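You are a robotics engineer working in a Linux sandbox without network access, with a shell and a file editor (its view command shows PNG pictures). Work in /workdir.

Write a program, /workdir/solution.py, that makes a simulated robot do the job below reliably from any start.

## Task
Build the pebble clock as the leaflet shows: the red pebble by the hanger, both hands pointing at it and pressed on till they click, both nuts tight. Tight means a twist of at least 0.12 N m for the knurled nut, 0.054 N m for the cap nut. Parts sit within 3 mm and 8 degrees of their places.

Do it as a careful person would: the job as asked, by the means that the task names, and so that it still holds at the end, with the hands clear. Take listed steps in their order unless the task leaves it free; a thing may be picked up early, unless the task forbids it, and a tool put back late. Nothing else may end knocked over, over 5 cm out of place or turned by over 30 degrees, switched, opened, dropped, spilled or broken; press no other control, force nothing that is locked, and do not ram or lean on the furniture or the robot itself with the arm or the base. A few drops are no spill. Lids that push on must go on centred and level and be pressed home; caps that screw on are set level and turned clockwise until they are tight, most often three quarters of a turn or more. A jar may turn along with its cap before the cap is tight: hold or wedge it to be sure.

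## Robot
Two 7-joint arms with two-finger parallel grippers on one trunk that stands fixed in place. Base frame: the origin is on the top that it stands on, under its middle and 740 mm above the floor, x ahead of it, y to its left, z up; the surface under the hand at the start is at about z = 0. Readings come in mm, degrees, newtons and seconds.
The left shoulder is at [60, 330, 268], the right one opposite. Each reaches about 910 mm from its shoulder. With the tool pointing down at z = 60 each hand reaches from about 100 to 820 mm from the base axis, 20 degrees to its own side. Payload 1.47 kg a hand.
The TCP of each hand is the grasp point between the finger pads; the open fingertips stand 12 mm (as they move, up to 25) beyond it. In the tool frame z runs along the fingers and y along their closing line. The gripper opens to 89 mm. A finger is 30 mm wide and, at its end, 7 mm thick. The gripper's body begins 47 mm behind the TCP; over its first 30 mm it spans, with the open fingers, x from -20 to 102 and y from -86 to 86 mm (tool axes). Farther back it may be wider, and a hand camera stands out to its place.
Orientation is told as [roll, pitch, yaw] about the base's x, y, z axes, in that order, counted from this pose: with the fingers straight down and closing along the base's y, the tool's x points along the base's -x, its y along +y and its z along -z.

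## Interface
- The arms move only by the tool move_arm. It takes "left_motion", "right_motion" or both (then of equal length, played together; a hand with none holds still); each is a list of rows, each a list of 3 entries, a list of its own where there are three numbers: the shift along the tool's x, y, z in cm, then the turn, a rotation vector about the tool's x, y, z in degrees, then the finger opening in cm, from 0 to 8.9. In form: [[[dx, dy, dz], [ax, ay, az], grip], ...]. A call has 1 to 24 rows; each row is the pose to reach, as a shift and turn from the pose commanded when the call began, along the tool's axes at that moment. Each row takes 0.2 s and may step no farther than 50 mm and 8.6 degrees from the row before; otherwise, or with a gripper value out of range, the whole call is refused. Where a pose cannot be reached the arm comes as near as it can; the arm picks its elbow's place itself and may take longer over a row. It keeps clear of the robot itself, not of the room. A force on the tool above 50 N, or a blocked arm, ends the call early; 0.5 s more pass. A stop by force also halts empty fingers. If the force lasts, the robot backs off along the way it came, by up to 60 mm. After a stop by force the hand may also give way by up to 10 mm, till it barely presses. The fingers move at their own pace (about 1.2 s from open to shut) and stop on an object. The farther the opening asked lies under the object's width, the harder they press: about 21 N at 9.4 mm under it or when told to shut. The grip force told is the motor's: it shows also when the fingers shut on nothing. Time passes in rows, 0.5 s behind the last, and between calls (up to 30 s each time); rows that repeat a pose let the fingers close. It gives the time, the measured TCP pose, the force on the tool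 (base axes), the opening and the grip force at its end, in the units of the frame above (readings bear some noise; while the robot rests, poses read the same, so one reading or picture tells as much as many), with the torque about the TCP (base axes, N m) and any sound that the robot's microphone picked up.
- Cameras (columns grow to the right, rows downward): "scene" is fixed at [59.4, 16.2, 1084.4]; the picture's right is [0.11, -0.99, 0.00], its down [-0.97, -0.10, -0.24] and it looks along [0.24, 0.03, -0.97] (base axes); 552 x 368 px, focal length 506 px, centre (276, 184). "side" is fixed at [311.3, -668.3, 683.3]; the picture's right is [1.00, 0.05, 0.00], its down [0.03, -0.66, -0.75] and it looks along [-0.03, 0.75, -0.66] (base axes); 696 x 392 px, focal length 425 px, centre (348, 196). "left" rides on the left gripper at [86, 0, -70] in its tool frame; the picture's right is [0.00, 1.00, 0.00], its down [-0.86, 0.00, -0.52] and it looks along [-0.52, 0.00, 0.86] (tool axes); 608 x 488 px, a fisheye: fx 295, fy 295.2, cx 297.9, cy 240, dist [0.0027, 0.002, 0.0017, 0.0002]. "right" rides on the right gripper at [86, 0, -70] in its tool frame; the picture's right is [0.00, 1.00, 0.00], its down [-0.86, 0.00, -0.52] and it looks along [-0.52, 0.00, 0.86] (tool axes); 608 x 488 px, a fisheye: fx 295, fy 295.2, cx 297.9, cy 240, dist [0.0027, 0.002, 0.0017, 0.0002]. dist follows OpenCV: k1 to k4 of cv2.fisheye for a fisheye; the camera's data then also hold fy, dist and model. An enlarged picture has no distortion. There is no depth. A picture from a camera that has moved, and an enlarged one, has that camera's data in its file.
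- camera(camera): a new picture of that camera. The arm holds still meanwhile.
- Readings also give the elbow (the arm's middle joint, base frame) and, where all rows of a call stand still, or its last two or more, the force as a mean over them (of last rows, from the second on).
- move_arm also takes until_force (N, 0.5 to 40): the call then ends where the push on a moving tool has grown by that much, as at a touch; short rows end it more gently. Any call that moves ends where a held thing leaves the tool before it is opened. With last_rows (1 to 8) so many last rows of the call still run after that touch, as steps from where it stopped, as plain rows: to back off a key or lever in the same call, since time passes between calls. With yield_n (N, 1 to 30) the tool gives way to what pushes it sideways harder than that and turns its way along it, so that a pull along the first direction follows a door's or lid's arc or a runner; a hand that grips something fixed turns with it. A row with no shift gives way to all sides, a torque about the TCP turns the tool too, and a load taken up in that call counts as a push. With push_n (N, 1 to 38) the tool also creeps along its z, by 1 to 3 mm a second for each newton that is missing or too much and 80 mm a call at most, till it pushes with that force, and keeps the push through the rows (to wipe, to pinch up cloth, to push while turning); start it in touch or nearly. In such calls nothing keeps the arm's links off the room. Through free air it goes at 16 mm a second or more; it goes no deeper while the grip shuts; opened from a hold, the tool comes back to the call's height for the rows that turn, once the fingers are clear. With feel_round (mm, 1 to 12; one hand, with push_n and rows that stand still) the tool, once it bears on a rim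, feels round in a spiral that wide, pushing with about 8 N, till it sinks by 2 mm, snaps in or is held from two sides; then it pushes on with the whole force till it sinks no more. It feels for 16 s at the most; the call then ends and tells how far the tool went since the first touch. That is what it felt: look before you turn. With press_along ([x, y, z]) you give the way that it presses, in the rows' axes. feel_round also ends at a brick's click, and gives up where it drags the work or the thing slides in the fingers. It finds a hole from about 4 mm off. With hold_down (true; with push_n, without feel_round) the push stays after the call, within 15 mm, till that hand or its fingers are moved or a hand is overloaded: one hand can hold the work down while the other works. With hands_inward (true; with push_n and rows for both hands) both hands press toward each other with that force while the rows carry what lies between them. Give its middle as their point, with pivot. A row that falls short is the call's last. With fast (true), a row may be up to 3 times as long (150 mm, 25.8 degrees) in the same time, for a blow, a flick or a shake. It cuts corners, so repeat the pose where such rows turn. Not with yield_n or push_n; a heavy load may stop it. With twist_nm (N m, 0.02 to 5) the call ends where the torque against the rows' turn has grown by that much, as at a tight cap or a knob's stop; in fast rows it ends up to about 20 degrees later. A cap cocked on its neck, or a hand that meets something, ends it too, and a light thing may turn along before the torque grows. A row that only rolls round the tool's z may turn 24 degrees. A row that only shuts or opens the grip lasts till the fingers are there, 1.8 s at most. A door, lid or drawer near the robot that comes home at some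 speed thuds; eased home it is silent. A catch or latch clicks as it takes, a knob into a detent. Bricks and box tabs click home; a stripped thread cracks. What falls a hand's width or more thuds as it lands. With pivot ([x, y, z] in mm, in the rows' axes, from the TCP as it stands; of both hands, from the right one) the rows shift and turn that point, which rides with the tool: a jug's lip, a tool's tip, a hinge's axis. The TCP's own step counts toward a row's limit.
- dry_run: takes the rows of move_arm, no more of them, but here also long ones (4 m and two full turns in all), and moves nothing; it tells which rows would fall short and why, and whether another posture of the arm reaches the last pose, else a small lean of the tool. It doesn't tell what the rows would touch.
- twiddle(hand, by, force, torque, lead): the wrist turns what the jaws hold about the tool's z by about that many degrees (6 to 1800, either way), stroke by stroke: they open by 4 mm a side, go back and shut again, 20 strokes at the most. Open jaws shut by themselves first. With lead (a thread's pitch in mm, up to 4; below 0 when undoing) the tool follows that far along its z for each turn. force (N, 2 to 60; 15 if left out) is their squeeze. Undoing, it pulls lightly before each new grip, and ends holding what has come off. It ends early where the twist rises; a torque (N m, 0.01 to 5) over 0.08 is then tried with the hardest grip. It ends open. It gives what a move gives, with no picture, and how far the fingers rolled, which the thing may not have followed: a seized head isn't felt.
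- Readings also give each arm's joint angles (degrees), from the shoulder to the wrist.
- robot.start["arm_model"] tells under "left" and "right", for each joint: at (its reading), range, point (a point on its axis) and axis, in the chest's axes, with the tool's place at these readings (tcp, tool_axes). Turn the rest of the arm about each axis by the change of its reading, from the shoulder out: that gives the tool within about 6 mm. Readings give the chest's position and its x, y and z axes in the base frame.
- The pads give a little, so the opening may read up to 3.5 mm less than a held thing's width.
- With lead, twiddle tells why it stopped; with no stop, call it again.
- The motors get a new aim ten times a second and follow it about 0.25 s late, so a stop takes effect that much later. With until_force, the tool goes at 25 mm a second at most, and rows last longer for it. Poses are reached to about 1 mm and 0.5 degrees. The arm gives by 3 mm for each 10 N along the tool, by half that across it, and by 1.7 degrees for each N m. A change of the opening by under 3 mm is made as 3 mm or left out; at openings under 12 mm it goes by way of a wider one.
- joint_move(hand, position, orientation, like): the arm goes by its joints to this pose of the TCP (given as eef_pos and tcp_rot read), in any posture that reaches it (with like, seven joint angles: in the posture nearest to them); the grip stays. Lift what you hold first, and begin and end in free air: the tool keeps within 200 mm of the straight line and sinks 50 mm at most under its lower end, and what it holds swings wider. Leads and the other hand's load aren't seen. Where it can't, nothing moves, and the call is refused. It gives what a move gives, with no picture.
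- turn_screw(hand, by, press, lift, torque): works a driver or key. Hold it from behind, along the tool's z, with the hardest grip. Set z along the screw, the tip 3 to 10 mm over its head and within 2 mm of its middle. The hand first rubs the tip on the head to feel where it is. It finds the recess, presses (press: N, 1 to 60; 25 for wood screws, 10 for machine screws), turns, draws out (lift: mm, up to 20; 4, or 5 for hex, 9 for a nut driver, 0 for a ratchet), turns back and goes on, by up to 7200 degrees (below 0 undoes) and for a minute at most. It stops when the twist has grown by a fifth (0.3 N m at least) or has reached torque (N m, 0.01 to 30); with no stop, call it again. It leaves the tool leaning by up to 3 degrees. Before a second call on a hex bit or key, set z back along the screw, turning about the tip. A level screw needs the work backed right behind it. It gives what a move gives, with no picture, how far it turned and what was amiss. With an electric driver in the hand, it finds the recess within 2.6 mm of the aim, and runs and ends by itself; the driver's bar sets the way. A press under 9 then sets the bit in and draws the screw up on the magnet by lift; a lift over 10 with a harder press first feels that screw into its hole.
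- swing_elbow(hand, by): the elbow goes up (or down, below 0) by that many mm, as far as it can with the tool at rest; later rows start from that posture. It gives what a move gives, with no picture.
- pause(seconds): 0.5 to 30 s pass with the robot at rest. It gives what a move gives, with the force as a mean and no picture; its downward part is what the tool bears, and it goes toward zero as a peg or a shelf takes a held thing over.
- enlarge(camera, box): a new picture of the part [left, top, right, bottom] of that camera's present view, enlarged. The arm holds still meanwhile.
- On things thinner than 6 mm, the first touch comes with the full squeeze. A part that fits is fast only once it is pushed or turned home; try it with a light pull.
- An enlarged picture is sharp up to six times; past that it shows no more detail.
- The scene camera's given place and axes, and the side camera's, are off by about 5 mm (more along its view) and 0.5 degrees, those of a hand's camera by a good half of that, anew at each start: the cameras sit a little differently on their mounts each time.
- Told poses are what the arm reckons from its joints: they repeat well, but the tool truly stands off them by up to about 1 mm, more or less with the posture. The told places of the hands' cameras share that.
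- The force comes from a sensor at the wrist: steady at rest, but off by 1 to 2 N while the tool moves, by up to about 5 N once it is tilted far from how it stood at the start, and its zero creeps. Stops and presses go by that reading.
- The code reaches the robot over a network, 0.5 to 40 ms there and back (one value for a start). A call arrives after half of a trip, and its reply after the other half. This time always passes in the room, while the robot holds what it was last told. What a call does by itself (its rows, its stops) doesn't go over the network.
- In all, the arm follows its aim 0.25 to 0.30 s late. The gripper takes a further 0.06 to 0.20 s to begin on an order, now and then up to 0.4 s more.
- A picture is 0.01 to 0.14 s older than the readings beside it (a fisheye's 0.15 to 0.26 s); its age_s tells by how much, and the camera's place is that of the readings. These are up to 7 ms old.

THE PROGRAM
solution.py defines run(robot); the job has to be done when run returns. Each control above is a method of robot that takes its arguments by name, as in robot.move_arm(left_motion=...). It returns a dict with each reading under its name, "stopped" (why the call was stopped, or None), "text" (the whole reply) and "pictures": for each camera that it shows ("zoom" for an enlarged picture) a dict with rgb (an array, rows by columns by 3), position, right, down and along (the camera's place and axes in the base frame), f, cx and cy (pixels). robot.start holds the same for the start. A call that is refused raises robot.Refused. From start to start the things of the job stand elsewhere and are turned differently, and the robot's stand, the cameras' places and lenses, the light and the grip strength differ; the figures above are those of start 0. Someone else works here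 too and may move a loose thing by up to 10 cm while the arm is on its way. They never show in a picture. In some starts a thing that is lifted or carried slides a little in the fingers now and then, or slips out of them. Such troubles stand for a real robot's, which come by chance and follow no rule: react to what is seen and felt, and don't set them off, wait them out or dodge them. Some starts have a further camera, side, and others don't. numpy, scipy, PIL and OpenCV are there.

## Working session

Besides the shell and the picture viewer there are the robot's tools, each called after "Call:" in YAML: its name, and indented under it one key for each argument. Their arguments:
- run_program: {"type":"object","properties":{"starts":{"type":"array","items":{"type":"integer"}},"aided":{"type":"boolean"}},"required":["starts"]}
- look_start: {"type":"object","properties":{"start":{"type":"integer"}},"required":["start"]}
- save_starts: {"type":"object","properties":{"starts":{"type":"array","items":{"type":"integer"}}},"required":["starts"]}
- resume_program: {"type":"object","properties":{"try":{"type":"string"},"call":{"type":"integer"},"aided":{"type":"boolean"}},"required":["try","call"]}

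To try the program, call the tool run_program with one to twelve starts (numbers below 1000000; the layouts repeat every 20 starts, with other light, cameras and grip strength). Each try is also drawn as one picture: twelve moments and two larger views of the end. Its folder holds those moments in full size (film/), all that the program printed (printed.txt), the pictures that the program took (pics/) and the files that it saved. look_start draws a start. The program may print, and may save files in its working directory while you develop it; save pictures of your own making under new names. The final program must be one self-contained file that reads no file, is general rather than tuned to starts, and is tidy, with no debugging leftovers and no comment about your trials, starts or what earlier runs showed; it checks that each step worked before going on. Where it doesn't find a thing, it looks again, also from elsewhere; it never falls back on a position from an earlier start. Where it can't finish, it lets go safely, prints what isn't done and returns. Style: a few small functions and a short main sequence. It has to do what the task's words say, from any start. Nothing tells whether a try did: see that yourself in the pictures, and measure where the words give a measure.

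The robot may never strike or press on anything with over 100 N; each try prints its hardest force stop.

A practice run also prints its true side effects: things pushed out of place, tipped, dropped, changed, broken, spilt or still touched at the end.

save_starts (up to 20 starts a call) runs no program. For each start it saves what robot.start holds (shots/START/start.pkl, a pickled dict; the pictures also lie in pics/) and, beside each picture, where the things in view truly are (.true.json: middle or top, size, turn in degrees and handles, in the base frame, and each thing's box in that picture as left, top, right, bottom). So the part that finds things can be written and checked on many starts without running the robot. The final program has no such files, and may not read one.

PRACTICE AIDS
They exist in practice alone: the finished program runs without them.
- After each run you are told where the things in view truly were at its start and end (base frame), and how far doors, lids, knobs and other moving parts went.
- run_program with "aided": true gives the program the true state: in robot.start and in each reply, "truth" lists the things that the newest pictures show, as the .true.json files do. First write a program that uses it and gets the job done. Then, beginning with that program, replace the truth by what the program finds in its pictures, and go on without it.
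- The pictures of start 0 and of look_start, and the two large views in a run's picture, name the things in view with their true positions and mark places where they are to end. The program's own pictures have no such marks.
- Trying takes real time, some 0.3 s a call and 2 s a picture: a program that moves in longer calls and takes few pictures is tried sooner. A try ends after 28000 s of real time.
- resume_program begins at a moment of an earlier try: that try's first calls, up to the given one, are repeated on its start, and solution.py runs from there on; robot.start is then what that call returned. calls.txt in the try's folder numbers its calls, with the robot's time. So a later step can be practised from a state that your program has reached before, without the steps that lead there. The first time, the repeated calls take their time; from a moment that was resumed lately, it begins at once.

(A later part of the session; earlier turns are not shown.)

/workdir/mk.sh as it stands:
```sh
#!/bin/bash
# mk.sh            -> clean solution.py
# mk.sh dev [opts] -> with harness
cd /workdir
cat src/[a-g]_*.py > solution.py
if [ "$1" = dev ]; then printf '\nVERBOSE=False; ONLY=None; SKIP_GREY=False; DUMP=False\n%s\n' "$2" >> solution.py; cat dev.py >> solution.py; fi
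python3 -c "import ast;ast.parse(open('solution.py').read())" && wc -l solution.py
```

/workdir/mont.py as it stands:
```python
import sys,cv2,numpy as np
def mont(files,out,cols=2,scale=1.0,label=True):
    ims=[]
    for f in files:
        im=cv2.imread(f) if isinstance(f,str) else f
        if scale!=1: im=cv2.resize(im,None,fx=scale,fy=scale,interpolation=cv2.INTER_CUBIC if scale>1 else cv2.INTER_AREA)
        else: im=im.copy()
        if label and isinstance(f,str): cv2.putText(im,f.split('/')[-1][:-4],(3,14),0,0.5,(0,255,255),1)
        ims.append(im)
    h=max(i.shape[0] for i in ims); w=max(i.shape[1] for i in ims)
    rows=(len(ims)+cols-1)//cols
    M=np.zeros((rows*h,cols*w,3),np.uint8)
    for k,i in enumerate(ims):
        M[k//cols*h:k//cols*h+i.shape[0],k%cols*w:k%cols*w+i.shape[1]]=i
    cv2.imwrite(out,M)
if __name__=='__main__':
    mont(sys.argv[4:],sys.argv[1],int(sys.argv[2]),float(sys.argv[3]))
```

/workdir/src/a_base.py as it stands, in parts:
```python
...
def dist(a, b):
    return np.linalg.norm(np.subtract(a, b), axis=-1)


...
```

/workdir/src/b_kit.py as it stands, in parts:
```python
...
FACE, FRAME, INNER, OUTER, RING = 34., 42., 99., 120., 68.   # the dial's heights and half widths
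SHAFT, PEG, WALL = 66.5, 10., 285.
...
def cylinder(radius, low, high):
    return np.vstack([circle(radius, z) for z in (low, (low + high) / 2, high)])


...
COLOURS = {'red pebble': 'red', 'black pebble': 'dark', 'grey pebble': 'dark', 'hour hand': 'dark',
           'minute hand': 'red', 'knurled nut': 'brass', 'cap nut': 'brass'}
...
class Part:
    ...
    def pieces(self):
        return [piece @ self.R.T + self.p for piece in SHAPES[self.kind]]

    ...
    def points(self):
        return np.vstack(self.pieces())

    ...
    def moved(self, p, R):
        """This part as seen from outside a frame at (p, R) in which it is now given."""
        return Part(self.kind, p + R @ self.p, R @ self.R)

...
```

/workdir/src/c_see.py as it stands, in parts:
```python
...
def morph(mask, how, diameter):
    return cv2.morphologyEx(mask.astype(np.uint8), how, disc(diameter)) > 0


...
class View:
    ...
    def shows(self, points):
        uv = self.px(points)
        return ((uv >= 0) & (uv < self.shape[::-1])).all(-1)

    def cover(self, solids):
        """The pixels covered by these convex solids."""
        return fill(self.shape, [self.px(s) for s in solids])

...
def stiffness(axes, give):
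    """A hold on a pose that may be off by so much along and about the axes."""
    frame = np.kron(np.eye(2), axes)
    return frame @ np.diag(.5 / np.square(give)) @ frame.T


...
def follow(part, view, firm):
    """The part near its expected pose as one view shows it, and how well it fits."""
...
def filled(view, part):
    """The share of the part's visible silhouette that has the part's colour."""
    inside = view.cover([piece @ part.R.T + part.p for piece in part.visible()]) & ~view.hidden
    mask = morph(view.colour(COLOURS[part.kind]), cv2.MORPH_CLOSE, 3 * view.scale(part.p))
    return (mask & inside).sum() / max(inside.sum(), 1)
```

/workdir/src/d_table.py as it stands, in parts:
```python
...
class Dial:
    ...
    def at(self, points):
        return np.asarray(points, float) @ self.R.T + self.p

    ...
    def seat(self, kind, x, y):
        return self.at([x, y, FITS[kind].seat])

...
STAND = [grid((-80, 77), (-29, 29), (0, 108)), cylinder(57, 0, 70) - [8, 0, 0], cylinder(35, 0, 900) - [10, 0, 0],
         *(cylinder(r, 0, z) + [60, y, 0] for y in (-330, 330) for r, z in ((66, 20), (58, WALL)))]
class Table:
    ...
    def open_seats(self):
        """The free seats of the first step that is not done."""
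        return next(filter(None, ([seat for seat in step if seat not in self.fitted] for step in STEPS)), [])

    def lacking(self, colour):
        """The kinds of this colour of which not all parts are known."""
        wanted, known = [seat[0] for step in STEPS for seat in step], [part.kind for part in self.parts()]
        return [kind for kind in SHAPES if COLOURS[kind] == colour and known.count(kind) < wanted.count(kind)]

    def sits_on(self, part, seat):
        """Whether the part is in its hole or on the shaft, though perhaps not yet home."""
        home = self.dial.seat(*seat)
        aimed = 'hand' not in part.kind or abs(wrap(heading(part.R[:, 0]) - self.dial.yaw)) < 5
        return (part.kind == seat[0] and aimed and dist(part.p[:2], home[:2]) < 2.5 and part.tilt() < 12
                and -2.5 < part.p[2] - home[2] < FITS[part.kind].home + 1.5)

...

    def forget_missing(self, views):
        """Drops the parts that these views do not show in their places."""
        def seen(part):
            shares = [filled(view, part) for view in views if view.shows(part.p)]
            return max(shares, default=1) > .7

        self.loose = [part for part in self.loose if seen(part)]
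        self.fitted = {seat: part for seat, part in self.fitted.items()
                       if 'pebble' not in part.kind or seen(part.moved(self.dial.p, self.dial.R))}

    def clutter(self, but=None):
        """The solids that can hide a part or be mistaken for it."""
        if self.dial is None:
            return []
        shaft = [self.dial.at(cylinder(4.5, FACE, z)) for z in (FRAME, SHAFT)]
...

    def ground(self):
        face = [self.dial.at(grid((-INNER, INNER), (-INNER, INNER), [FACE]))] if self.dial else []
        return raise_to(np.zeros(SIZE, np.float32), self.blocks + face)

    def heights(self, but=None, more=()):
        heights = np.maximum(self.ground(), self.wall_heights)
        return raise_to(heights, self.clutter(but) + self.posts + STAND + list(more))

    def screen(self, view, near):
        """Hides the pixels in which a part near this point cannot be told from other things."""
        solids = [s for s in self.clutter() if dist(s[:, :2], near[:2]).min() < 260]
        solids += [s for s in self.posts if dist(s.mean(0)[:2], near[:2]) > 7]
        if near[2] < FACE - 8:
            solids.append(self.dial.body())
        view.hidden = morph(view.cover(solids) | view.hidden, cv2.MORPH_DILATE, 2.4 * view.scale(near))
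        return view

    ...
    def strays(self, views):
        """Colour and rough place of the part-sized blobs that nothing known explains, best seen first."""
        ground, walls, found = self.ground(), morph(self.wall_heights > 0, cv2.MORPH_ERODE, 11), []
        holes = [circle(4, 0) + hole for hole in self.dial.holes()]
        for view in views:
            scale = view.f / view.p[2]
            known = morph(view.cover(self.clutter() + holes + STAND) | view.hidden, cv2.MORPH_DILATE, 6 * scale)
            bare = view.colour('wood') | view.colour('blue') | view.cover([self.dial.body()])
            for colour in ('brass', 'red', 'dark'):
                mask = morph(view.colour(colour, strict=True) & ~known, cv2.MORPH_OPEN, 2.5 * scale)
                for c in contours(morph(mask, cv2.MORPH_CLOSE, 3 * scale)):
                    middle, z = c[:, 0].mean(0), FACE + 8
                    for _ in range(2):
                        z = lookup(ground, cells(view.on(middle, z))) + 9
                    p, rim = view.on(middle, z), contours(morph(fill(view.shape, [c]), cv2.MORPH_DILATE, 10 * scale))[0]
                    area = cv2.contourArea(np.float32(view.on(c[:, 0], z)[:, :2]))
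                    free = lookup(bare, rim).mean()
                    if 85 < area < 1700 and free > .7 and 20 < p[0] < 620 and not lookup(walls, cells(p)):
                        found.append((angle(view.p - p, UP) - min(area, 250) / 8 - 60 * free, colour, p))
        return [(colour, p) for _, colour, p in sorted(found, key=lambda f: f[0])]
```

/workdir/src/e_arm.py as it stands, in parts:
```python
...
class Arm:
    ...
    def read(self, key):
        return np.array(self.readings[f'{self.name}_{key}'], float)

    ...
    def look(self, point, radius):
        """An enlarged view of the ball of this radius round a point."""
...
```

```bash
cd /workdir && cat src/e_arm.py src/f_plan.py
```

```text
# ---------------------------------------------------------------- the arms

class Space:
    """Tells how closely the hand and its camera's rays pass the things in a height map."""

    def __init__(self, heights):
        self.grown = functools.cache(lambda margin: cv2.dilate(heights, disc(2 * margin + 1)))

    def room(self, points, *margins):
        """How high the points stand over the things, these being widened by each margin."""
        uv = cells(points)
        return [(points[..., 2] - lookup(self.grown(margin), uv)).min(-1) for margin in margins]

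    def crowding(self, places, R, hand):
        """A cost for each place of the TCP: nothing with room all round, infinite in touch."""
        fingers, body = (np.float32(places)[..., None, :] + np.float32(points @ R.T) for points in hand)
        touch, close, near = self.room(fingers, 1, 3, 6)
        body_touch, body_near = self.room(body, 6, 12)
        cost = 14 * (close < 1) + 4 * (near < 1) + 3 * (touch < 1.6) + 10 * (body_near < 10)
        return np.where((touch < 1) | (body_touch < 4), np.inf, cost)

    def obstruction(self, target, way):
        """A cost for what stands before and behind a part that is seen from this direction."""
        steps = np.arange(-16, 200, 4.)
        rays = target + circle(11, 5, 8)[:, None] + steps[:, None] * way
        blocked = rays[..., 2] < lookup(self.grown(1), cells(rays))
        behind = blocked & (steps < 0) & (rays[..., 2] > target[2] - 3)
        return 70 * (blocked & (steps > 8)).any(1).mean() + 15 * behind.any(1).mean()


class Arm:
    def __init__(self, robot, readings, name):
        self.robot, self.readings, self.name = robot, readings, name
        self.mount, self.bias, self.white = np.zeros(6), np.zeros(3), np.full(3, 200.)
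        self.opening, self.parked = min(self.gap(), OPEN), False
        self.side, self.lens = (1 if name == 'left' else -1), robot.start['pictures'][name]
        model, chest = robot.start['arm_model'][name], np.array(robot.start['chest position'])
        self.zero, self.limits = np.array(model['at']), np.array(model['range'])
        self.points, self.axes = model['point'] + chest, unit(model['axis'])
        self.tcp, self.tool_axes = model['tcp'] + chest, np.array(model['tool_axes']).T
        self.shoulder = self.points[0] * [1, 1, 0]

    def call(self, control, **arguments):
        reply = getattr(self.robot, control)(**arguments)
        self.readings.update(reply)
        return reply

    def read(self, key):
        return np.array(self.readings[f'{self.name}_{key}'], float)

    def pose(self):
        return self.read('eef_pos') + self.bias, Rotation.from_euler('xyz', self.read('tcp_rot'), degrees=True).as_matrix() @ DOWN

    def gap(self):
        return float(self.read('finger_gap'))

    def holds(self):
        return self.read('grip_force') > 5 and self.gap() > self.opening + 1.5

    def forward(self, joints):
        """The tool's pose, and the joints' points and axes."""
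        R, shift, points, axes = np.eye(3), np.zeros(3), [], []
        for point, axis, turn in zip(self.points, self.axes, joints - self.zero):
            points.append(R @ point + shift)
            axes.append(R @ axis)
            R = R @ rot(axis * turn)
            shift = points[-1] - R @ point
        return R @ self.tcp + shift, R @ self.tool_axes, np.array(points), np.array(axes)

    def facing(self, p):
        """The easy posture turned towards a point."""
        return np.array([heading(p - self.shoulder) * self.axes[0, 2], 0, 0, 110, 0, 70, 0])

    def neutral(self, p):
        """The tool's yaw over a point with the last joint in the middle of its range."""
        return heading(self.forward(self.facing(p))[1][:, 1]) - 90

    def solve(self, p, R):
        """Joint angles that reach the pose with the elbow up, or None."""
        joints = self.facing(p)
        _, S, _, axes = self.forward(joints)
        joints[6] = wrap(heading(R[:, 1]) - heading(S[:, 1])) * np.sign(axes[6, 2])
        weights = np.array([1, 1, .05, 1, 1, 1, 1])
        for _ in range(25):
            tcp, S, points, axes = self.forward(joints)
            error = np.r_[p - tcp, cv2.Rodrigues(R @ S.T)[0][:, 0] * 200]
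            if np.linalg.norm(error) < .5:
                return joints
            J = np.r_[np.cross(axes, tcp - points).T, axes.T * 200]
            step = np.degrees(weights * (J.T @ np.linalg.solve(J * weights @ J.T + 30 * np.eye(6), error)))
            joints = np.clip(joints + step / max(1, abs(step).max() / 25), *(self.limits + [4, -4]).T)
        return None

    def strain(self, p, R):
        """A cost for a pose: for joints near their ends, a long reach, or passing near the camera pole."""
        out = (p - self.shoulder) * [1, 1, 0]
        reach = np.linalg.norm(out)
        passing = self.shoulder + out * np.clip(-self.shoulder @ out / reach ** 2, 0, 1)
        joints = self.solve(p, R) if np.linalg.norm(passing) > 100 else None
        if joints is None:
            return np.inf
        over = np.r_[abs(joints[[2, 4, 6]]) - [25, 90, 140], joints[3] - 164, 45 - joints[3], 7 - joints[5] / 2]
        return np.maximum(np.r_[over, (reach - 480) / 8, (170 - np.hypot(*p[:2])) / 4], 0).sum()

    def wrist_turn(self, p, R):
        """By how much the tool turns about the vertical on its way to this pose."""
        now, then = self.read('joint angles'), self.solve(p, R)
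        if then is None:
            raise Trouble(f'the {self.name} arm cannot reach a pose')
        rough = (then - now) @ self.forward((now + then) / 2)[3][:, 2]
        return rough + wrap(heading(R[:, 1]) - heading(self.pose()[1][:, 1]) - rough)

    def rows(self, rows, **options):
        motion = [[(shift / 10).tolist(), turn.tolist(), self.opening / 10] for shift, turn in rows]
        reply = self.call('move_arm', **{self.name + '_motion': motion}, **options)
        if 'left the tool' in (reply['stopped'] or ''):
            raise Trouble('the part slipped out of the fingers')
        return reply

    def stay(self, count, **options):
        return self.rows([(np.zeros(3), np.zeros(3))] * count, **options)

    def grip(self, opening):
        self.opening = float(opening)
        self.stay(1)

    def push(self, force, **options):
        """Presses straight down with this force."""
        return self.stay(5, push_n=force, press_along=(-UP @ self.pose()[1]).tolist(), **options)

    def move(self, *poses, rest=0, **options):
        """Goes through the poses along straight lines; tells why it stopped early, if it did."""
        steps, self.parked = [], False
        for (p0, R0), (p1, R1) in zip((self.pose(), *poses), poses):
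            turn = rotvec(R0.T @ R1)
            count = int(np.ceil(max(dist(p0, p1) / 45, np.linalg.norm(turn) / 7.8) - .01))
            steps += [(p0 + (p1 - p0) * k / count, R0 @ rot(turn * k / count)) for k in range(1, count + 1)]
        steps = (steps or [poses[-1]]) + [poses[-1]] * rest
        for first in range(0, len(steps), 22):
            p0, R0 = self.pose()
            rows = [((p - p0) @ R0, rotvec(R0.T @ R)) for p, R in steps[first:first + 22]]
            stopped = self.rows(rows, **options)['stopped']
            if stopped:
                return stopped
        return None

    def align(self, p, R):
        """Goes to a nearby pose as exactly as the arm can."""
        for _ in range(4):
            if self.move((p, R), rest=2):
                raise Trouble('the hand met something')
            now, S = self.pose()
            if dist(now[:2], p[:2]) < .3 and np.linalg.norm(rotvec(S.T @ R)) < .4:
                break

    def raise_elbow(self):
        easy = self.solve(*self.pose())
        if easy is not None and dist(self.forward(easy)[2][3], self.read('elbow')) > 90:
            self.call('swing_elbow', hand=self.name, by=150)

    def travel(self, p, R, space, load=()):
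        """Goes to a pose through free air, round or over whatever stands between."""
        self.raise_elbow()
        (p0, R0), yaw = self.pose(), self.wrist_turn(p, R)
        start, end = p0 - self.shoulder, p - self.shoulder
        swing, tip = heading(end) - heading(start), rotvec(R0.T @ spin(-yaw) @ R)
        shares = np.linspace(0, 1, int(max(dist(p0, p) / 36, np.hypot(yaw, np.linalg.norm(tip)) / 7.5)) + 3)
        turns = np.array([spin(yaw * s) @ R0 @ rot(tip * s) for s in shares])
        arc = np.array([spin(swing * s) @ (start * (1 - s) + spin(-swing) @ end * s) for s in shares]) + self.shoulder
        hand = np.vstack([*gripper_points(*[round(max(self.opening, self.gap()))] * 2), *load]) @ turns.transpose(0, 2, 1)
        paths = []
        for bulge in (0, 50, -50, 100, -100, 160):
            path = arc + (1 - (2 * shares[:, None] - 1) ** 6) * [bulge, 0, 0]
            points = path[:, None] + hand
            room = np.minimum(space.room(points, 6)[0] - 4, points[..., 2].min(1) - FLOOR)
            safe = np.pad(path[:, 2] - room, 1)
            path[:, 2] = np.max([path[:, 2], safe[:-2], safe[1:-1], safe[2:]], 0)
            paths.append(((path - arc)[:, 2].max() + abs(bulge), path))
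        path = min(paths, key=lambda choice: choice[0])[1]
        if path[:, 2].max() > 520:
            raise Trouble('no free way')
        if self.move(*zip(path, turns), (p, R), rest=3) or dist(self.pose()[0], p) > 6:
            raise Trouble(f'the {self.name} arm did not get where it should')

    def above(self, p, R, load=()):
        """The place over a pose from which the fingers go down to it, flat side first."""
        way = unit(UP - R[2, 1] * R[:, 1])
        lowest = p[2] + (np.vstack([*gripper_points(30, 30), *load]) @ R[2]).min()
        return p + way * max(FLOOR + 2 - lowest, 25) / way[2]

    def park(self, space):
        if not self.parked:
            self.travel(np.array([250, 620 * self.side, 300.]), tool(-135 + 45 * self.side), space)
            self.parked = True

    def look(self, point, radius):
        """An enlarged view of the ball of this radius round a point."""
        p, R = self.pose()
        x, y, z = ((point - p) @ R - CAMERA) @ rot([0, -31, 0]) @ spin(90)
        middle = np.array([self.lens['cx'], self.lens['cy']]) + self.lens['f'] * np.arctan2(np.hypot(x, y), z) * unit([x, y])
        half = min(self.lens['f'] * radius / np.linalg.norm([x, y, z]), 240)
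        middle = np.clip(middle, half, np.array(self.lens['rgb'].shape[1::-1]) - half)
        box = [int(edge) for edge in (*(middle - half), *(middle + half))]
        return View(self.call('enlarge', camera=self.name, box=box)['pictures']['zoom'], self)


# ---------------------------------------------------------------- planning a move

LEANS = (-35, -28, -20, -10, 0, 10, 20, 30, 38, 46, 54)
GRIPS = grid((0, -3.5, 3.5, -7, 7, -10, 10, -12.5, 12.5), (0, 1.5, 2, 3.2, 4.5, 6, 7.2))   # across and into the pads
YAWS = np.arange(0, 360, 15.)


def grasps(part, space):
    """For each way of holding the tool: its places round the part, and their costs."""
    axis, body = part.R[:, 2], part.pieces()[0] - part.p
    first = heading(np.cross(UP, axis) if part.tilt() > 1 else part.R[:, 1])
    for yaw in first + YAWS:
        y = spin(yaw)[:, 0]
        if 'pebble' not in part.kind:
            y = y - axis * (y @ axis)
        if np.linalg.norm(y) < .8 or abs(unit(y)[2]) > .5:
            continue
        y = unit(y)
        down = unit(y * y[2] - UP)
        level = np.c_[np.cross(y, down), y, down]
        coaxial = np.clip(np.degrees(np.arctan2(-axis @ level[:, 0], -axis @ down)), LEANS[0], LEANS[-1])
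        for lean in {*LEANS, round(coaxial)}:
            R = level @ rot([0, lean, 0])
            local = body @ R
            low, high = local[:, 1].min(), local[:, 1].max()
            contacts = np.array([local[abs(local[:, 1] - side) < .4].mean(0) for side in (low, high)])
            hold = np.min([np.minimum(15 - abs(GRIPS[:, 0] + x), GRIPS[:, 1] - z) for x, _, z in contacts], 0)
            places = part.p - np.c_[GRIPS[:, 0], np.full(len(GRIPS), -(low + high) / 2), TIP - GRIPS[:, 1]] @ R.T
            grasp = SimpleNamespace(R=R, lean=lean, width=high - low, opening=round(high - low + 9))
            grasp.hand = gripper_points(round(grasp.width), grasp.opening)
            costs = (space.crowding(places, R, grasp.hand) + np.where(hold > -.5, 30 * np.exp(-hold / 2.5), np.inf)
                     + dist(*contacts[:, ::2]) + abs(lean) / 8 + 40 * abs(y[2]) + abs(GRIPS[:, 0]) / 5)
            if np.isfinite(costs).any():
                yield grasp, places, costs


def seat_goals(table, seats, part, grasp):
    """How a part that is held this way can go onto one of the seats."""
    R, fit = upright(part.R), FITS[part.kind]
    askew = angle(grasp.R[:, 2], -part.R[:, 2])
    if 'nut' in part.kind:
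        costs = np.where((askew < 3) & (GRIPS[:, 0] == 0), 0, np.inf)
    else:
        costs = askew * (.2 if 'pebble' in part.kind else .6)
    yaws = [table.dial.yaw - heading(R[:, 0])] if 'hand' in part.kind else YAWS
    places = np.array([table.dial.seat(*seat) for seat in seats])
    yield costs, SimpleNamespace(R=R, places=places, yaws=yaws, reach=fit.reach, slack=fit.slack, seats=seats)


def rest_goals(spots, part, grasp):
    """How it can be laid on a free spot, so that it is easier to take from there."""
    for lean in LEANS:
        R = rot(grasp.R[:, 1] * (lean - grasp.lean)) @ part.R
        height = -(np.vstack(SHAPES[part.kind]) @ R[2]).min()
        tilt = angle(R[:, 2], UP)
        cost = abs(tilt - 60) if 'pebble' in part.kind else tilt / 2 + max(tilt - 40, 0)
        yield cost + abs(lean) / 8, SimpleNamespace(R=R, places=spots + UP * (height + .3), yaws=YAWS,
                                                    reach=height - 1.6, slack=6, seats=None)


def free_spots(heights, near):
    """A few places on the bare table with room all round."""
    room = cv2.distanceTransform(np.uint8(heights == 0), cv2.DIST_L2, 5)
    spots, chosen = grid(range(130, 560, 15), range(-525, 530, 15), [0]), []
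    reach = dist(abs(spots), [60, 330, 0])
    costs = np.maximum(85 - lookup(room, cells(spots)), 0) * 8 + np.maximum(340 - reach, 0) * 2 + dist(spots, near) / 2
    for spot in spots[np.argsort(costs)[:250]]:
        if len(chosen) < 5 and all(dist(spot, other) > 70 for other in chosen):
            chosen.append(spot)
    return np.array(chosen)


def plan_move(arms, part, choices, goals, space, noise):
    """The best arm, grasp and tool pose for bringing the part to one of its goals."""
    def options():
        for grasp, places, costs in choices:
            for extra, goal in goals(part, grasp):
                turn = goal.R @ part.R.T
                if (turn @ grasp.R)[2, 2] > -.5:
                    continue
                below = -(grasp.hand[0] @ (turn @ grasp.R)[2]).min() - (places - part.p) @ turn[2]
                short = np.maximum(below - goal.reach, 0)
                total = np.where(short < goal.slack + .05, costs + extra + 3 * short, np.inf)
                k = total.argmin()
                yield total[k] + noise(), (grasp, places[k], goal, short[k])

    def with_arm(grasp, p, goal, short):
        for arm in arms:
            cost = arm.strain(p, grasp.R) + arm.strain(arm.above(p, grasp.R), grasp.R) / 2 + 4 * arm.parked
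            yield cost + noise(), (arm, grasp, p, goal, short)

    def with_place(arm, grasp, p, goal, short):
        for yaw in goal.yaws:
            turn = spin(yaw) @ goal.R @ part.R.T
            R, places = turn @ grasp.R, goal.places + UP * short + turn @ (p - part.p)
            for k, cost in enumerate(space.crowding(places + UP, R, grasp.hand)):
                yield cost + abs(wrap(yaw)) / 40, (SimpleNamespace(
                    arm=arm, part=part, grasp=grasp, pick=p, place=places[k], R=R, short=short,
                    seat=goal.seats and goal.seats[k]),)

    def reachable(plan):
        yield plan.arm.strain(plan.place, plan.R), plan

    return cheapest(options(), with_arm, with_place, reachable, limit=250)


def plan_part(arms, table, part, seats, noise):
    """Straight onto a seat where that is safe; else to a free spot, lying better."""
    heights = table.heights(but=part, more=part.pieces()[1:])
    space = Space(heights)
    choices = list(grasps(part, space))
    cost, plan = plan_move(arms, part, choices, functools.partial(seat_goals, table, seats), space, noise)
    if cost > 70:
        goals = functools.partial(rest_goals, free_spots(heights, part.p))
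        other_cost, other = plan_move(arms, part, choices, goals, space, noise)
        plan = other if other_cost + 40 < cost else plan
    if plan is None:
        raise Trouble(f'there is no way to take the {part.kind}')
    return plan


def way_out(dial, part):
    """The shortest shift that frees a part which lies partly under the dial."""
    over = morph(fill(SIZE, [cells(s) for s in (dial.body(), *dial.solids())]), cv2.MORPH_DILATE, 7)
    for shift in np.vstack([circle(radius, 0) for radius in range(0, 40, 3)]):
        if part.p[2] < FACE and not lookup(over, cells(part.points() + shift)).any():
            return shift
    return np.zeros(3)


def viewpoint(arm, space, target, views, noise):
    """A tool pose from which the camera sees the target freely and from a new side."""
    (p0, R0), hand = arm.pose(), gripper_points(OPEN, OPEN)

    def ways():
        for azimuth, elevation in grid(range(0, 360, 30), (45, 60, 78)):
            way = spin(azimuth) @ rot([0, -elevation, 0])[:, 0]
            alike = sum(max(55 - angle(way, view.p - target), 0) for view in views)
            yield space.obstruction(target, way) + 2 * alike + elevation / 10 + noise(), (azimuth, way)

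    def poses(azimuth, way):
        for turn, lean, distance in grid((-40, 0, 40), (-20, 0), (200, 260)):
            R = tool(azimuth + 180 + turn, lean)
            p = target + way * distance - R @ CAMERA
            if angle(hand[0] - CAMERA, -way @ R).min() > 13:
                yield (distance - 200 - lean) / 5 + dist(p, p0) / 50, (p, R)

    def checked(p, R):
        cost = space.crowding(p - 8 * UP, R, hand) + arm.strain(p, R)
        yield cost + (abs(arm.wrist_turn(p, R)) / 12 if np.isfinite(cost) else 0), (p, R)

    return cheapest(ways(), poses, checked)[1]
```

```bash
cd /workdir && cat src/g_job.py
```

```text
# ---------------------------------------------------------------- looking round

STATIONS = ((170, 125), (430, 125), (430, 375), (250, 400))    # mirrored for the right arm

# The tool's turn and lean, and the dial's middle in the tool frame.
CALIBRATION = ((125, 0, 60, -70, 190), (105, 25, -60, 70, 110), (65, -20, 50, 80, 120), (30, 0, -65, -80, 100),
               (0, 20, 60, 0, 200), (-30, -20, -60, 60, 180), (-65, 25, 40, -80, 110), (-105, 0, 65, 80, 110),
               (-125, -15, -60, -60, 170))


class Scout:
    """Moves the hand cameras about and keeps the table's model up to date."""

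    def __init__(self, robot):
        readings = dict(robot.start)
        self.arms = [Arm(robot, readings, name) for name in ('left', 'right')]
        self.table, self.calibrated = Table(), False
        self.doubt, self.random = 0, np.random.default_rng(0)

    def noise(self):
        """A random cost, so that what has failed is tried in another way."""
        return self.doubt * self.random.random()

    def space(self):
        return Space(self.table.heights())

    def go(self, arm, p, R, load=(), space=None):
        space = space or self.space()
        for other in self.arms:
            if other is not arm:
                other.park(space)
        arm.travel(p, R, space, load)

    def overlook(self, arm, spot):
        """A wide view straight down on a spot."""
        poses = [(spot + 420 * UP - R @ CAMERA, R) for R in (tool(yaw, 15) for yaw in YAWS)]
        space = self.space()

        def checked(p, R):
            cost = space.crowding(p, R, gripper_points(OPEN, OPEN)) + arm.strain(p, R)
            yield cost + (abs(arm.wrist_turn(p, R)) / 25 if np.isfinite(cost) else 0), (p, R)

        pose = cheapest(((abs(dist(p[:2], arm.shoulder[:2]) - 420) / 15, (p, R)) for p, R in poses), checked)[1]
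        if pose is None:
            return []
        arm.opening = OPEN
        self.go(arm, *pose, space=space)
        return [arm.look(spot, 205)]

    def survey(self, shift):
        """Finds the dial, the obstacles and all parts that are not known yet or have moved."""
        table = self.table
        views = [view for arm in self.arms for x, y in STATIONS
                 for view in self.overlook(arm, np.array([x, y * arm.side, 0]) + shift)]
        dial = find_dial(views)
        if not self.calibrated:
            for arm in self.arms:
                whiten(arm, dial, views)
        table.dial = turn_to_hanger(refine_dial(dial, views) or dial, views)
        table.map(views)
        if not self.calibrated:
            for arm in self.arms[::-1]:
                self.calibrate(arm)
            table.map([view.correct(view.arm.mount, view.arm.bias) for view in views])
            self.calibrated = True
        table.forget_missing(views)
        self.gather(table.strays(views))

    def calibrate(self, arm):
        """Finds how the camera sits on its mount from unlike views of the dial's twelve holes."""
        dial, space, views = self.table.dial, self.space(), []
        middle = dial.at(UP * FACE)
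        for turn, lean, *offset in CALIBRATION:
            for share in (1, .8, .6, .3, 0):
                R = tool(arm.neutral(middle) + turn * share, lean * share)
                p = middle - R @ np.multiply(offset, [share, share, 1])
                if space.crowding(p - 20 * UP, R, gripper_points(OPEN, OPEN)) + arm.strain(p, R) < 8:
                    self.go(arm, p, R, space=space)
                    views.append(arm.look(middle, 95))
                    break
        spots = [dark_spots(view) for view in views]

        def errors(x):
            holes = Dial(*x[6:]).holes()
            found = [view.correct(x[:6], 0).on(uv, holes[0, 2]) for view, uv in zip(views, spots)]
            return np.array([holes - seen[dist(holes[:, None], seen).argmin(1)] for seen in found])[..., :2]

        fit = least_squares(lambda x: np.r_[errors(x).ravel(), x[:3] * .02], np.r_[np.zeros(6), dial.p[:2], dial.yaw, 0],
                            loss='soft_l1', f_scale=.5)
        if np.median(abs(errors(fit.x))) > .4:
            raise Trouble(f'the {arm.name} camera could not be calibrated')
        arm.mount, arm.bias = fit.x[:6], arm.bias - UP * fit.x[9]
        self.table.dial = Dial(*fit.x[6:9])

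    def gather(self, strays):
        """Takes a close look at each of the strays, nearest first."""
        table, todo = self.table, []
        for colour, p in strays:
            if all(other != colour or dist(p[:2], q[:2]) > 19 for other, q in todo):
                todo.append((colour, p))
        here = self.arms[0].pose()[0]
        while todo:
            colour, p = todo.pop(int(np.argmin([dist(here, q) for _, q in todo])))
            if table.lacking(colour) and all(dist(p[:2], part.p[:2]) > 12 for part in table.parts()):
                self.locate(colour, p)
                here = p

    def locate(self, colour, near):
        """Recognises the part near a point from three or more sides and adds it to the loose ones."""
        table, space, views, sides = self.table, self.space(), [], []
        arm = min(self.arms, key=lambda arm: dist(near, arm.shoulder) + 60 * arm.parked)
        arm.opening = OPEN
        while len(views) < 5 and (pose := viewpoint(arm, space, near, views, self.noise)):
            self.go(arm, *pose, space=space)
            views.append(table.screen(arm.look(near, 50), near))
            sides.append(outline(views[-1], colour, near, 14))
            good = sum(len(side) > 10 for side in sides)
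            if len(views) - good > 1 + good:
                break
            if good >= 3:
                fits = [recognise(kind, views, sides, near) for kind in SHAPES if COLOURS[kind] == colour]
                part, score, _ = max(fits, key=lambda fit: fit[1] * fit[2])
                if score > (.5 if 'nut' in part.kind else .62) and part.kind in table.lacking(colour):
                    table.loose.append(part)
                    return part
        return None

    def inspect(self, arm, part, axes, give):
        """The part as one view from here shows it, or None if it is not about where it should be."""
        view = self.table.screen(arm.look(part.points().mean(0), 45 if 'hand' in part.kind else 26), part.p)
        seen, score = follow(part, view, stiffness(axes, give))
        return seen if score > .5 else None

    def sight_dial(self, arm):
        """Brings the dial's pose up to date with one wide view from where the hand is."""
        views = [arm.look(self.table.dial.at(UP * FACE), 160)]
        dial = refine_dial(self.table.dial, views, 16)
        dial = dial and refine_dial(dial, views, 3)
        if dial is None:
            raise Trouble('the dial has moved')
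        self.table.dial = dial


def whiten(arm, dial, views):
    """Takes the dial's face as that camera's white."""
    face = dial.at(np.vstack([circle(radius, FACE) for radius in (30, 45, 85)]))
    pixels = np.vstack([lookup(view.rgb, view.px(face))[view.shows(face)] for view in views if view.arm is arm])
    if len(pixels) < 8:
        raise Trouble(f'the {arm.name} camera did not see the dial')
    arm.white = np.median(pixels, 0)


def dark_spots(view):
    grey = view.rgb.mean(2)
    spots = grey < .72 * cv2.morphologyEx(grey, cv2.MORPH_CLOSE, disc(41))
    _, _, stats, middles = cv2.connectedComponentsWithStats(spots.astype(np.uint8))
    middles = middles[(stats[:, 4] > 50) & (stats[:, 4] < 900)]
    if len(middles) < 6:
        raise Trouble("the dial's holes are not in view")
    return middles


# ---------------------------------------------------------------- building

class Builder(Scout):
    plan = None

    def advance(self):
        """Brings one part of the current step onto its seat, or nearer to it."""
        table = self.table
        seats = table.open_seats()
        parts = [part for part in table.loose if any(part.kind == seat[0] for seat in seats)]
        if not parts:
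            raise Trouble(f'the {seats[0][0]} was not found')
        for part, seat in itertools.product(parts, seats):
            if table.sits_on(part, seat):
                return self.drive_home(part, seat)
        part = max(parts, key=lambda part: (round(part.tilt() / 20), -MARKS.count(part.kind)))
        self.plan = plan = plan_part(self.arms, table, part, [seat for seat in seats if seat[0] == part.kind], self.noise)
        self.pick(plan)
        if plan.seat:
            self.mount(plan)
        else:
            self.lay_down(plan, plan.place, plan.R)
            laid = plan.held.moved(plan.place, plan.R)
            if not self.locate(COLOURS[part.kind], laid.p):
                raise Trouble(f'the {part.kind} rolled away')

    def pick(self, plan):
        arm, part, R = plan.arm, plan.part, plan.grasp.R
        arm.opening = plan.grasp.opening
        self.go(arm, arm.above(plan.pick, R), R)
        self.table.loose.remove(part)
        seen = self.inspect(arm, part, np.eye(3), (4, 4, .3, 1, 1, 6))
        if seen is None or dist(seen.p, part.p) > 3.5:
            raise Trouble(f'the {part.kind} is no longer where it was')
        plan.pick = p = plan.pick + (seen.p - part.p) * [1, 1, 0]
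        arm.align(arm.above(p, R), R)
        if arm.move((p, R), rest=1, until_force=4) and arm.pose()[0][2] > p[2] + 1:
            raise Trouble(f'the fingers met something beside the {part.kind}')
        plan.held = seen.within(*arm.pose())
        plan.held.p[1] -= np.mean([f(plan.held.pieces()[0][:, 1]) for f in (min, max)])
        arm.grip(max(plan.grasp.width - 10, 3))
        if not arm.holds() or abs(arm.gap() - plan.grasp.width) > 3.5:
            raise Trouble(f'the {part.kind} is not in the fingers')
        p = p + way_out(self.table.dial, seen)
        if arm.move((p + UP, R), (p + 14 * UP, R), until_force=6):
            raise Trouble(f'the {part.kind} is caught')

    def carry(self, plan, p, R):
        load = plan.held.pieces()
        self.go(plan.arm, plan.arm.above(p, R, load), R, load)
        if not plan.arm.holds():
            raise Trouble(f'the {plan.part.kind} slipped out of the fingers')

    def lay_down(self, plan, p, R):
        self.carry(plan, p, R)
        plan.arm.move((p, R), until_force=3)
        self.release(plan.arm, plan.grasp.opening)

    def release(self, arm, opening):
        arm.grip(opening)
        p, R = arm.pose()
        arm.move((arm.above(p, R), R), rest=2)

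    def mount(self, plan):
        """Sets the held part onto its seat and presses or screws it home."""
        arm, kind, fit = plan.arm, plan.part.kind, FITS[plan.part.kind]
        self.carry(plan, plan.place, plan.R)
        self.sight_dial(arm)
        p, R = arm.pose()
        now = plan.held.moved(p, R)
        now = self.inspect(arm, now, R, (1.5, .3, 1, 1, 3, 5)) or now
        turn = np.eye(3) if 'nut' in kind else upright(now.R) @ now.R.T
        if 'hand' in kind:
            turn = spin(self.table.dial.yaw - heading(turn @ now.R[:, 0])) @ turn
        p, R = self.table.dial.seat(*plan.seat) + turn @ (p - now.p), turn @ R
        self.insert(arm, kind, p, R, plan.short)
        if 'nut' in kind:
            self.tighten(arm, kind, p[2])
        else:
            clicked = self.press(arm, kind)
        self.release(arm, plan.grasp.opening)
        part = self.check(arm, plan.seat, turn @ now.R)
        if part.p[2] > fit.seat + 1.5 or ('hand' in kind and not clicked):
            self.table.loose.append(part)
        else:
            self.table.fit(part, plan.seat)

    def insert(self, arm, kind, p, R, short):
        """Lowers the part towards the pose that seats it, feeling round where it bears on a rim."""
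        fit = FITS[kind]
        arm.align(p + UP * (fit.entry + 3), R)
        for radius in (2.5, 4, 5, None):
            now, R = arm.pose()
            arm.move((np.r_[now[:2], p[2] + short], R), until_force=3.5)
            if arm.pose()[0][2] < p[2] + fit.home:
                return
            if radius:
                arm.push(8, feel_round=radius)
        raise Trouble(f'the {kind} does not go on')

    def press(self, arm, kind):
        """Presses a pebble in, or a hand on till it clicks; tells whether it did."""
        for force in (10,) if 'pebble' in kind else (12, 17, 22, 27):
            clicked = 'snap' in arm.push(force)['text']
            if clicked:
                break
        arm.push(1)
        return clicked

    def tighten(self, arm, kind, seated):
        """Turns a nut till it is tight; seated is the TCP's height with the nut home."""
        fit = FITS[kind]
        arm.push(4)
        for _ in range(7):
            p, R = arm.pose()
            if p[2] < seated:
                arm.move((np.r_[p[:2], seated + .5], R))
            turns = np.clip((arm.pose()[0][2] - seated + .7) / fit.pitch, .5, 5)
            reply = arm.call('twiddle', hand=arm.name, by=360 * turns, force=18, torque=fit.torque, lead=fit.pitch)
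            arm.opening = arm.gap()
            if 'rose to the torque' in (reply['stopped'] or ''):
                return
        raise Trouble(f'the {kind} does not get tight')

    def check(self, arm, seat, R):
        """Looks at a part that should be on its seat, turned like this."""
        self.sight_dial(arm)
        part = self.inspect(arm, Part(seat[0], self.table.dial.seat(*seat), R), np.eye(3), (.7, .7, 5, 2, 2, 15))
        if part is None or not self.table.sits_on(part, seat):
            raise Trouble(f'the {seat[0]} is not on its seat')
        return part

    def drive_home(self, part, seat):
        """Presses or screws home a part that sits on its seat already."""
        table, kind, fit = self.table, part.kind, FITS[part.kind]
        table.loose.remove(part)
        opening = 2 * round(SHAPES[kind][0][:, 0].max() + 5) if 'nut' in kind else 8
        tips = -fit.reach if 'nut' in kind else SHAPES[kind][0][:, 2].max()
        space, hand, lift = self.space(), gripper_points(opening, opening), UP * (tips + TIP)
        options = [(space.crowding(part.p + lift, tool(yaw), hand) + 4 * arm.parked, (arm, tool(yaw)))
                   for arm in self.arms for yaw in YAWS]
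        choice = cheapest(options, lambda arm, R: [(arm.strain(part.p + lift, R), (arm, R))])[1]
        if choice is None:
            raise Trouble(f'the {kind} is out of reach')
        arm, R = choice
        arm.opening = opening
        self.go(arm, arm.above(part.p + lift, R), R)
        self.sight_dial(arm)
        home = table.dial.seat(*seat)
        arm.align(np.r_[home[:2], part.p[2] + 4] + lift, R)
        if 'nut' in kind:
            arm.move((np.r_[home[:2], part.p[2]] + lift, R), until_force=3.5)
            arm.grip(opening - 20)
            self.tighten(arm, kind, (home + lift)[2])
        else:
            arm.move((home + lift - UP, R), until_force=3.5)
            self.press(arm, kind)
        self.release(arm, opening)
        part = self.check(arm, seat, part.R)
        if part.p[2] > fit.seat + 1.5:
            raise Trouble(f'the {kind} is not home')
        table.fit(part, seat)

    def let_go(self):
        """Puts back whatever is still held and lifts both hands clear."""
        for arm in self.arms:
            p, R = arm.pose()
            if arm.holds() and not arm.move((arm.above(p, R, self.plan.held.pieces()), R), until_force=4):
                self.lay_down(self.plan, self.plan.pick, self.plan.grasp.R)
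            elif p[2] < FLOOR + TIP:
                self.release(arm, arm.gap() + 8 if arm.holds() else arm.gap())


def run(robot):
    builder = Builder(robot)
    table, moves = builder.table, 0
    for attempt in range(14):
        try:
            builder.let_go()
            builder.survey(spin(100 * attempt)[:, 0] * 45 * (attempt > 0))
            while table.open_seats() and moves < 60:
                builder.advance()
                moves, builder.doubt = moves + 1, builder.doubt / 2
            break
        except (Trouble, robot.Refused) as trouble:
            print('Looking again:', trouble)
            builder.doubt += 5
    builder.let_go()
    for arm in builder.arms:
        arm.park(builder.space())
    undone = [seat[0] for step in STEPS for seat in step if seat not in table.fitted]
    print('Not done: ' + ', '.join(undone) if undone else 'The clock is built.')
```

```bash
cd /workdir && python3 - <<'EOF'
import re
p='src/d_table.py'; s=open(p).read()
old=s[s.index("    def forget_missing"):s.index("    def ground(self)")]
new='''    def forget_missing(self, views):
        """Drops the parts that these views do not show in their places."""
        self.loose = [part for part in self.loose if shown(part, views, 1) > .7]
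        self.fitted = {seat: part for seat, part in self.fitted.items()
                       if 'pebble' not in part.kind or shown(part.moved(self.dial.p, self.dial.R), views, 1) > .7}

    def clutter(self, parts):
        """The solids of these parts and of the other things that can hide one or be mistaken for it."""
        if self.dial is None:
            return []
        shaft = [self.dial.at(cylinder(r, FACE, z)) for r, z in ((4.5, FRAME), (3, SHAFT))]
        return self.dial.solids() + shaft + STAND[:2] + [s for part in parts for s in part.pieces()]

'''
s=s.replace(old,new)
s=s.replace("self.clutter(but) + self.posts","self.clutter(self.parts(but)) + self.posts")
s=s.replace('''    def screen(self, view, near):
        """Hides the pixels in which a part near this point cannot be told from other things."""
        solids = [s for s in self.clutter() if dist(s[:, :2], near[:2]).min() < 260]
''','''    def screen(self, view, near, colour):
        """Hides the pixels in which a part of this colour near this point cannot be told from other things."""
        parts = [part for part in self.parts() if COLOURS[part.kind] == colour or part.points()[:, 2].max() > near[2]]
        solids = [s for s in self.clutter(parts) if dist(s[:, :2], near[:2]).min() < 260]
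''')
s=s.replace("view.cover(self.clutter() + holes + STAND)","view.cover(self.clutter(self.parts()) + holes + STAND)")
s=s.replace('''        ground, walls, found = self.ground(), morph(self.wall_heights > 0, cv2.MORPH_ERODE, 11), []
''','''        ground, walls = self.ground(), morph(self.wall_heights > 0, cv2.MORPH_ERODE, 11)
        seated = [Part(seat[0], self.dial.seat(*seat), self.dial.R) for seat in self.open_seats()]
        found = [(-np.inf, COLOURS[part.kind], part.p) for part in seated if shown(part, views, 0) > .55]
''')
open(p,'w').write(s)
p='src/c_see.py'; s=open(p).read()
s+='''

def shown(part, views, default):
    return max((filled(view, part) for view in views if view.shows(part.p)), default=default)
'''
open(p,'w').write(s)
p='src/g_job.py'; s=open(p).read()
s=s.replace("table.screen(arm.look(near, 50), near)","table.screen(arm.look(near, 50), near, colour)")
s=s.replace('''        view = self.table.screen(arm.look(part.points().mean(0), 45 if 'hand' in part.kind else 26), part.p)
        seen, score = follow(part, view, stiffness(axes, give))''','''        view = arm.look(part.points().mean(0), 45 if 'hand' in part.kind else 26)
        seen, score = follow(part, self.table.screen(view, part.p, COLOURS[part.kind]), stiffness(axes, give))''')
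s=s.replace('''            if table.lacking(colour) and all(dist(p[:2], part.p[:2]) > 12 for part in table.parts()):''','''            alike = [part for part in table.parts() if COLOURS[part.kind] == colour]
            if table.lacking(colour) and all(dist((p - part.p) * [1, 1, .5], 0) > 12 for part in alike):''')
open(p,'w').write(s)
p='src/d_table.py'; s=open(p).read()
s=s.replace("- self.dial.yaw)) < 5","- self.dial.yaw)) < 7")
open(p,'w').write(s)
EOF
grep -n "clutter\|screen" src/*.py off.py t*.py | head -30; ./mk.sh dev
```

```text
src/d_table.py:164:    def clutter(self, parts):
src/d_table.py:177:        return raise_to(heights, self.clutter(self.parts(but)) + self.posts + STAND + list(more))
src/d_table.py:179:    def screen(self, view, near, colour):
src/d_table.py:182:        solids = [s for s in self.clutter(parts) if dist(s[:, :2], near[:2]).min() < 260]
src/d_table.py:202:            known = morph(view.cover(self.clutter(self.parts()) + holes + STAND) | view.hidden, cv2.MORPH_DILATE, 6 * scale)
src/g_job.py:118:            views.append(table.screen(arm.look(near, 50), near, colour))
src/g_job.py:134:        seen, score = follow(part, self.table.screen(view, part.p, COLOURS[part.kind]), stiffness(axes, give))
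t11.py:8:    [tb.screen(v,near) for v in V]; S=[outline(v,'brass',near,14) for v in V]; ALL[q.kind].append((q,S))
t12.py:3:V,m=undump('runs/024_start12/0164_loc.pk'); tb=untab(m['table']); near=m['near']; [tb.screen(v,near) for v in V]
t13.py:7:    [tb.screen(v,near) for v in V]; S=[outline(v,m['colour'],near,14) for v in V]
t9.py:13:    t0=time.time(); [tb.screen(v,near) for v in V]; S=[outline(v,m['colour'],near,14) for v in V]
1474 solution.py
```

Call:
run_program:
  starts: [12,14]
  aided: true

```text
start 12: the program ran to its end; ended at 2110 s after 1092 calls; force stops 0; side effects: none; picture: runs/026_start12/film.png
truly, at the start (base frame, mm): clock dial middle [307.0, 40.0, 33.0], turned -89.0 degrees; pegged pebble middle [349.0, -200.0, 24.0], turned -152.0 degrees; pegged pebble middle [264.0, 366.0, 23.0], turned 85.0 degrees; pegged pebble middle [264.0, 310.0, 23.0], turned -155.0 degrees; pegged pebble middle [349.0, -260.0, 24.0], turned 14.0 degrees; pegged pebble middle [264.0, 254.0, 23.0], turned 43.0 degrees; pegged pebble middle [320.0, 366.0, 23.0], turned -129.0 degrees; pegged pebble middle [398.0, -147.0, 22.0], turned -104.0 degrees; pegged pebble middle [320.0, 310.0, 23.0], turned -136.0 degrees; pegged pebble middle [320.0, 254.0, 23.0], turned 129.0 degrees; pegged pebble middle [454.0, -225.0, 14.0], turned -64.0 degrees; pegged pebble middle [376.0, 366.0, 23.0], turned 177.0 degrees; pegged pebble middle [376.0, 310.0, 23.0], turned -177.0 degrees; knurled nut middle [290.0, -208.0, 18.0], turned 90.0 degrees; hour hand middle [237.0, -116.0, 5.0], turned 69.0 degrees; minute hand middle [341.0, -368.0, 5.0], turned 157.0 degrees
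truly, at the end (base frame, mm): clock dial middle [296.0, 65.0, 33.0], turned -79.0 degrees; pegged pebble middle [349.0, 75.0, 38.0], turned -112.0 degrees; pegged pebble middle [327.0, 11.0, 37.0], turned 127.0 degrees; pegged pebble middle [218.0, 84.0, 37.0], turned 106.0 degrees; pegged pebble middle [215.0, 49.0, 38.0], turned 25.0 degrees; pegged pebble middle [259.0, -3.0, 37.0], turned 52.0 degrees; pegged pebble middle [333.0, 106.0, 37.0], turned -65.0 degrees; pegged pebble middle [295.0, -4.0, 38.0], turned -79.0 degrees; pegged pebble middle [346.0, 40.0, 37.0], turned -110.0 degrees; pegged pebble middle [304.0, 126.0, 37.0], turned 154.0 degrees; pegged pebble middle [270.0, 129.0, 38.0], turned -113.0 degrees; pegged pebble middle [231.0, 18.0, 37.0], turned 128.0 degrees; pegged pebble middle [237.0, 113.0, 37.0], turned -165.0 degrees; knurled nut middle [282.0, 62.0, 38.0], turned 104.0 degrees; hour hand middle [297.0, 63.0, 48.0], turned -88.0 degrees; minute hand middle [341.0, -368.0, 5.0], turned 157.0 degrees
Looking again: the hour hand is not on its seat
Looking again: the hour hand is caught
Looking again: the hour hand is caught
Looking again: the hour hand is caught
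Looking again: the hour hand is caught
Looking again: the hour hand is no longer where it was
Looking again: the hour hand is caught
Looking again: the hour hand is caught
Looking again: the hour hand is caught
Looking again: the hour hand is caught
Looking again: the hour hand is caught
Looking again: the hour hand is caught
Looking again: the hour hand is caught
Looking again: the hour hand is caught
Not done: hour hand, minute hand, cap nut
1271  2109 end

start 14: the program ran to its end; ended at 1031 s after 538 calls; force stops 0; side effects: clock minute is still touched; picture: runs/026_start14/film.png
truly, at the start (base frame, mm): clock dial middle [326.0, 30.0, 33.0], turned 8.0 degrees; pegged pebble middle [349.0, -200.0, 24.0], turned -152.0 degrees; pegged pebble middle [264.0, 366.0, 23.0], turned 85.0 degrees; pegged pebble middle [264.0, 310.0, 23.0], turned -155.0 degrees; pegged pebble middle [349.0, -260.0, 24.0], turned 14.0 degrees; pegged pebble middle [264.0, 254.0, 23.0], turned 43.0 degrees; pegged pebble middle [320.0, 366.0, 23.0], turned -129.0 degrees; pegged pebble middle [465.0, -180.0, 14.0], turned -19.0 degrees; pegged pebble middle [320.0, 310.0, 23.0], turned -136.0 degrees; pegged pebble middle [320.0, 254.0, 23.0], turned 129.0 degrees; pegged pebble middle [446.0, -267.0, 14.0], turned -90.0 degrees; pegged pebble middle [376.0, 366.0, 23.0], turned 177.0 degrees; pegged pebble middle [376.0, 310.0, 23.0], turned -177.0 degrees; knurled nut middle [290.0, -208.0, 18.0], turned 90.0 degrees; hour hand middle [242.0, -160.0, 13.0], turned -1.0 degrees; minute hand middle [268.0, -430.0, 5.0], turned -173.0 degrees
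truly, at the end (base frame, mm): clock dial middle [325.0, 33.0, 33.0], turned 8.0 degrees; pegged pebble middle [318.0, 86.0, 38.0], turned -123.0 degrees; pegged pebble middle [369.0, -36.0, 37.0], turned -20.0 degrees; pegged pebble middle [284.0, 73.0, 37.0], turned -155.0 degrees; pegged pebble middle [260.0, 9.0, 38.0], turned 13.0 degrees; pegged pebble middle [381.0, 60.0, 37.0], turned 42.0 degrees; pegged pebble middle [273.0, -24.0, 37.0], turned -86.0 degrees; pegged pebble middle [395.0, 29.0, 38.0], turned -65.0 degrees; pegged pebble middle [389.0, -7.0, 37.0], turned -123.0 degrees; pegged pebble middle [302.0, -45.0, 37.0], turned 142.0 degrees; pegged pebble middle [337.0, -48.0, 38.0], turned -45.0 degrees; pegged pebble middle [353.0, 82.0, 37.0], turned 163.0 degrees; pegged pebble middle [264.0, 44.0, 37.0], turned -118.0 degrees; knurled nut middle [327.0, 19.0, 38.0], turned 97.0 degrees; hour hand middle [325.0, 34.0, 48.0], turned 8.0 degrees; minute hand middle [324.0, 42.0, 59.0], turned 8.0 degrees
Traceback (most recent call last):
```

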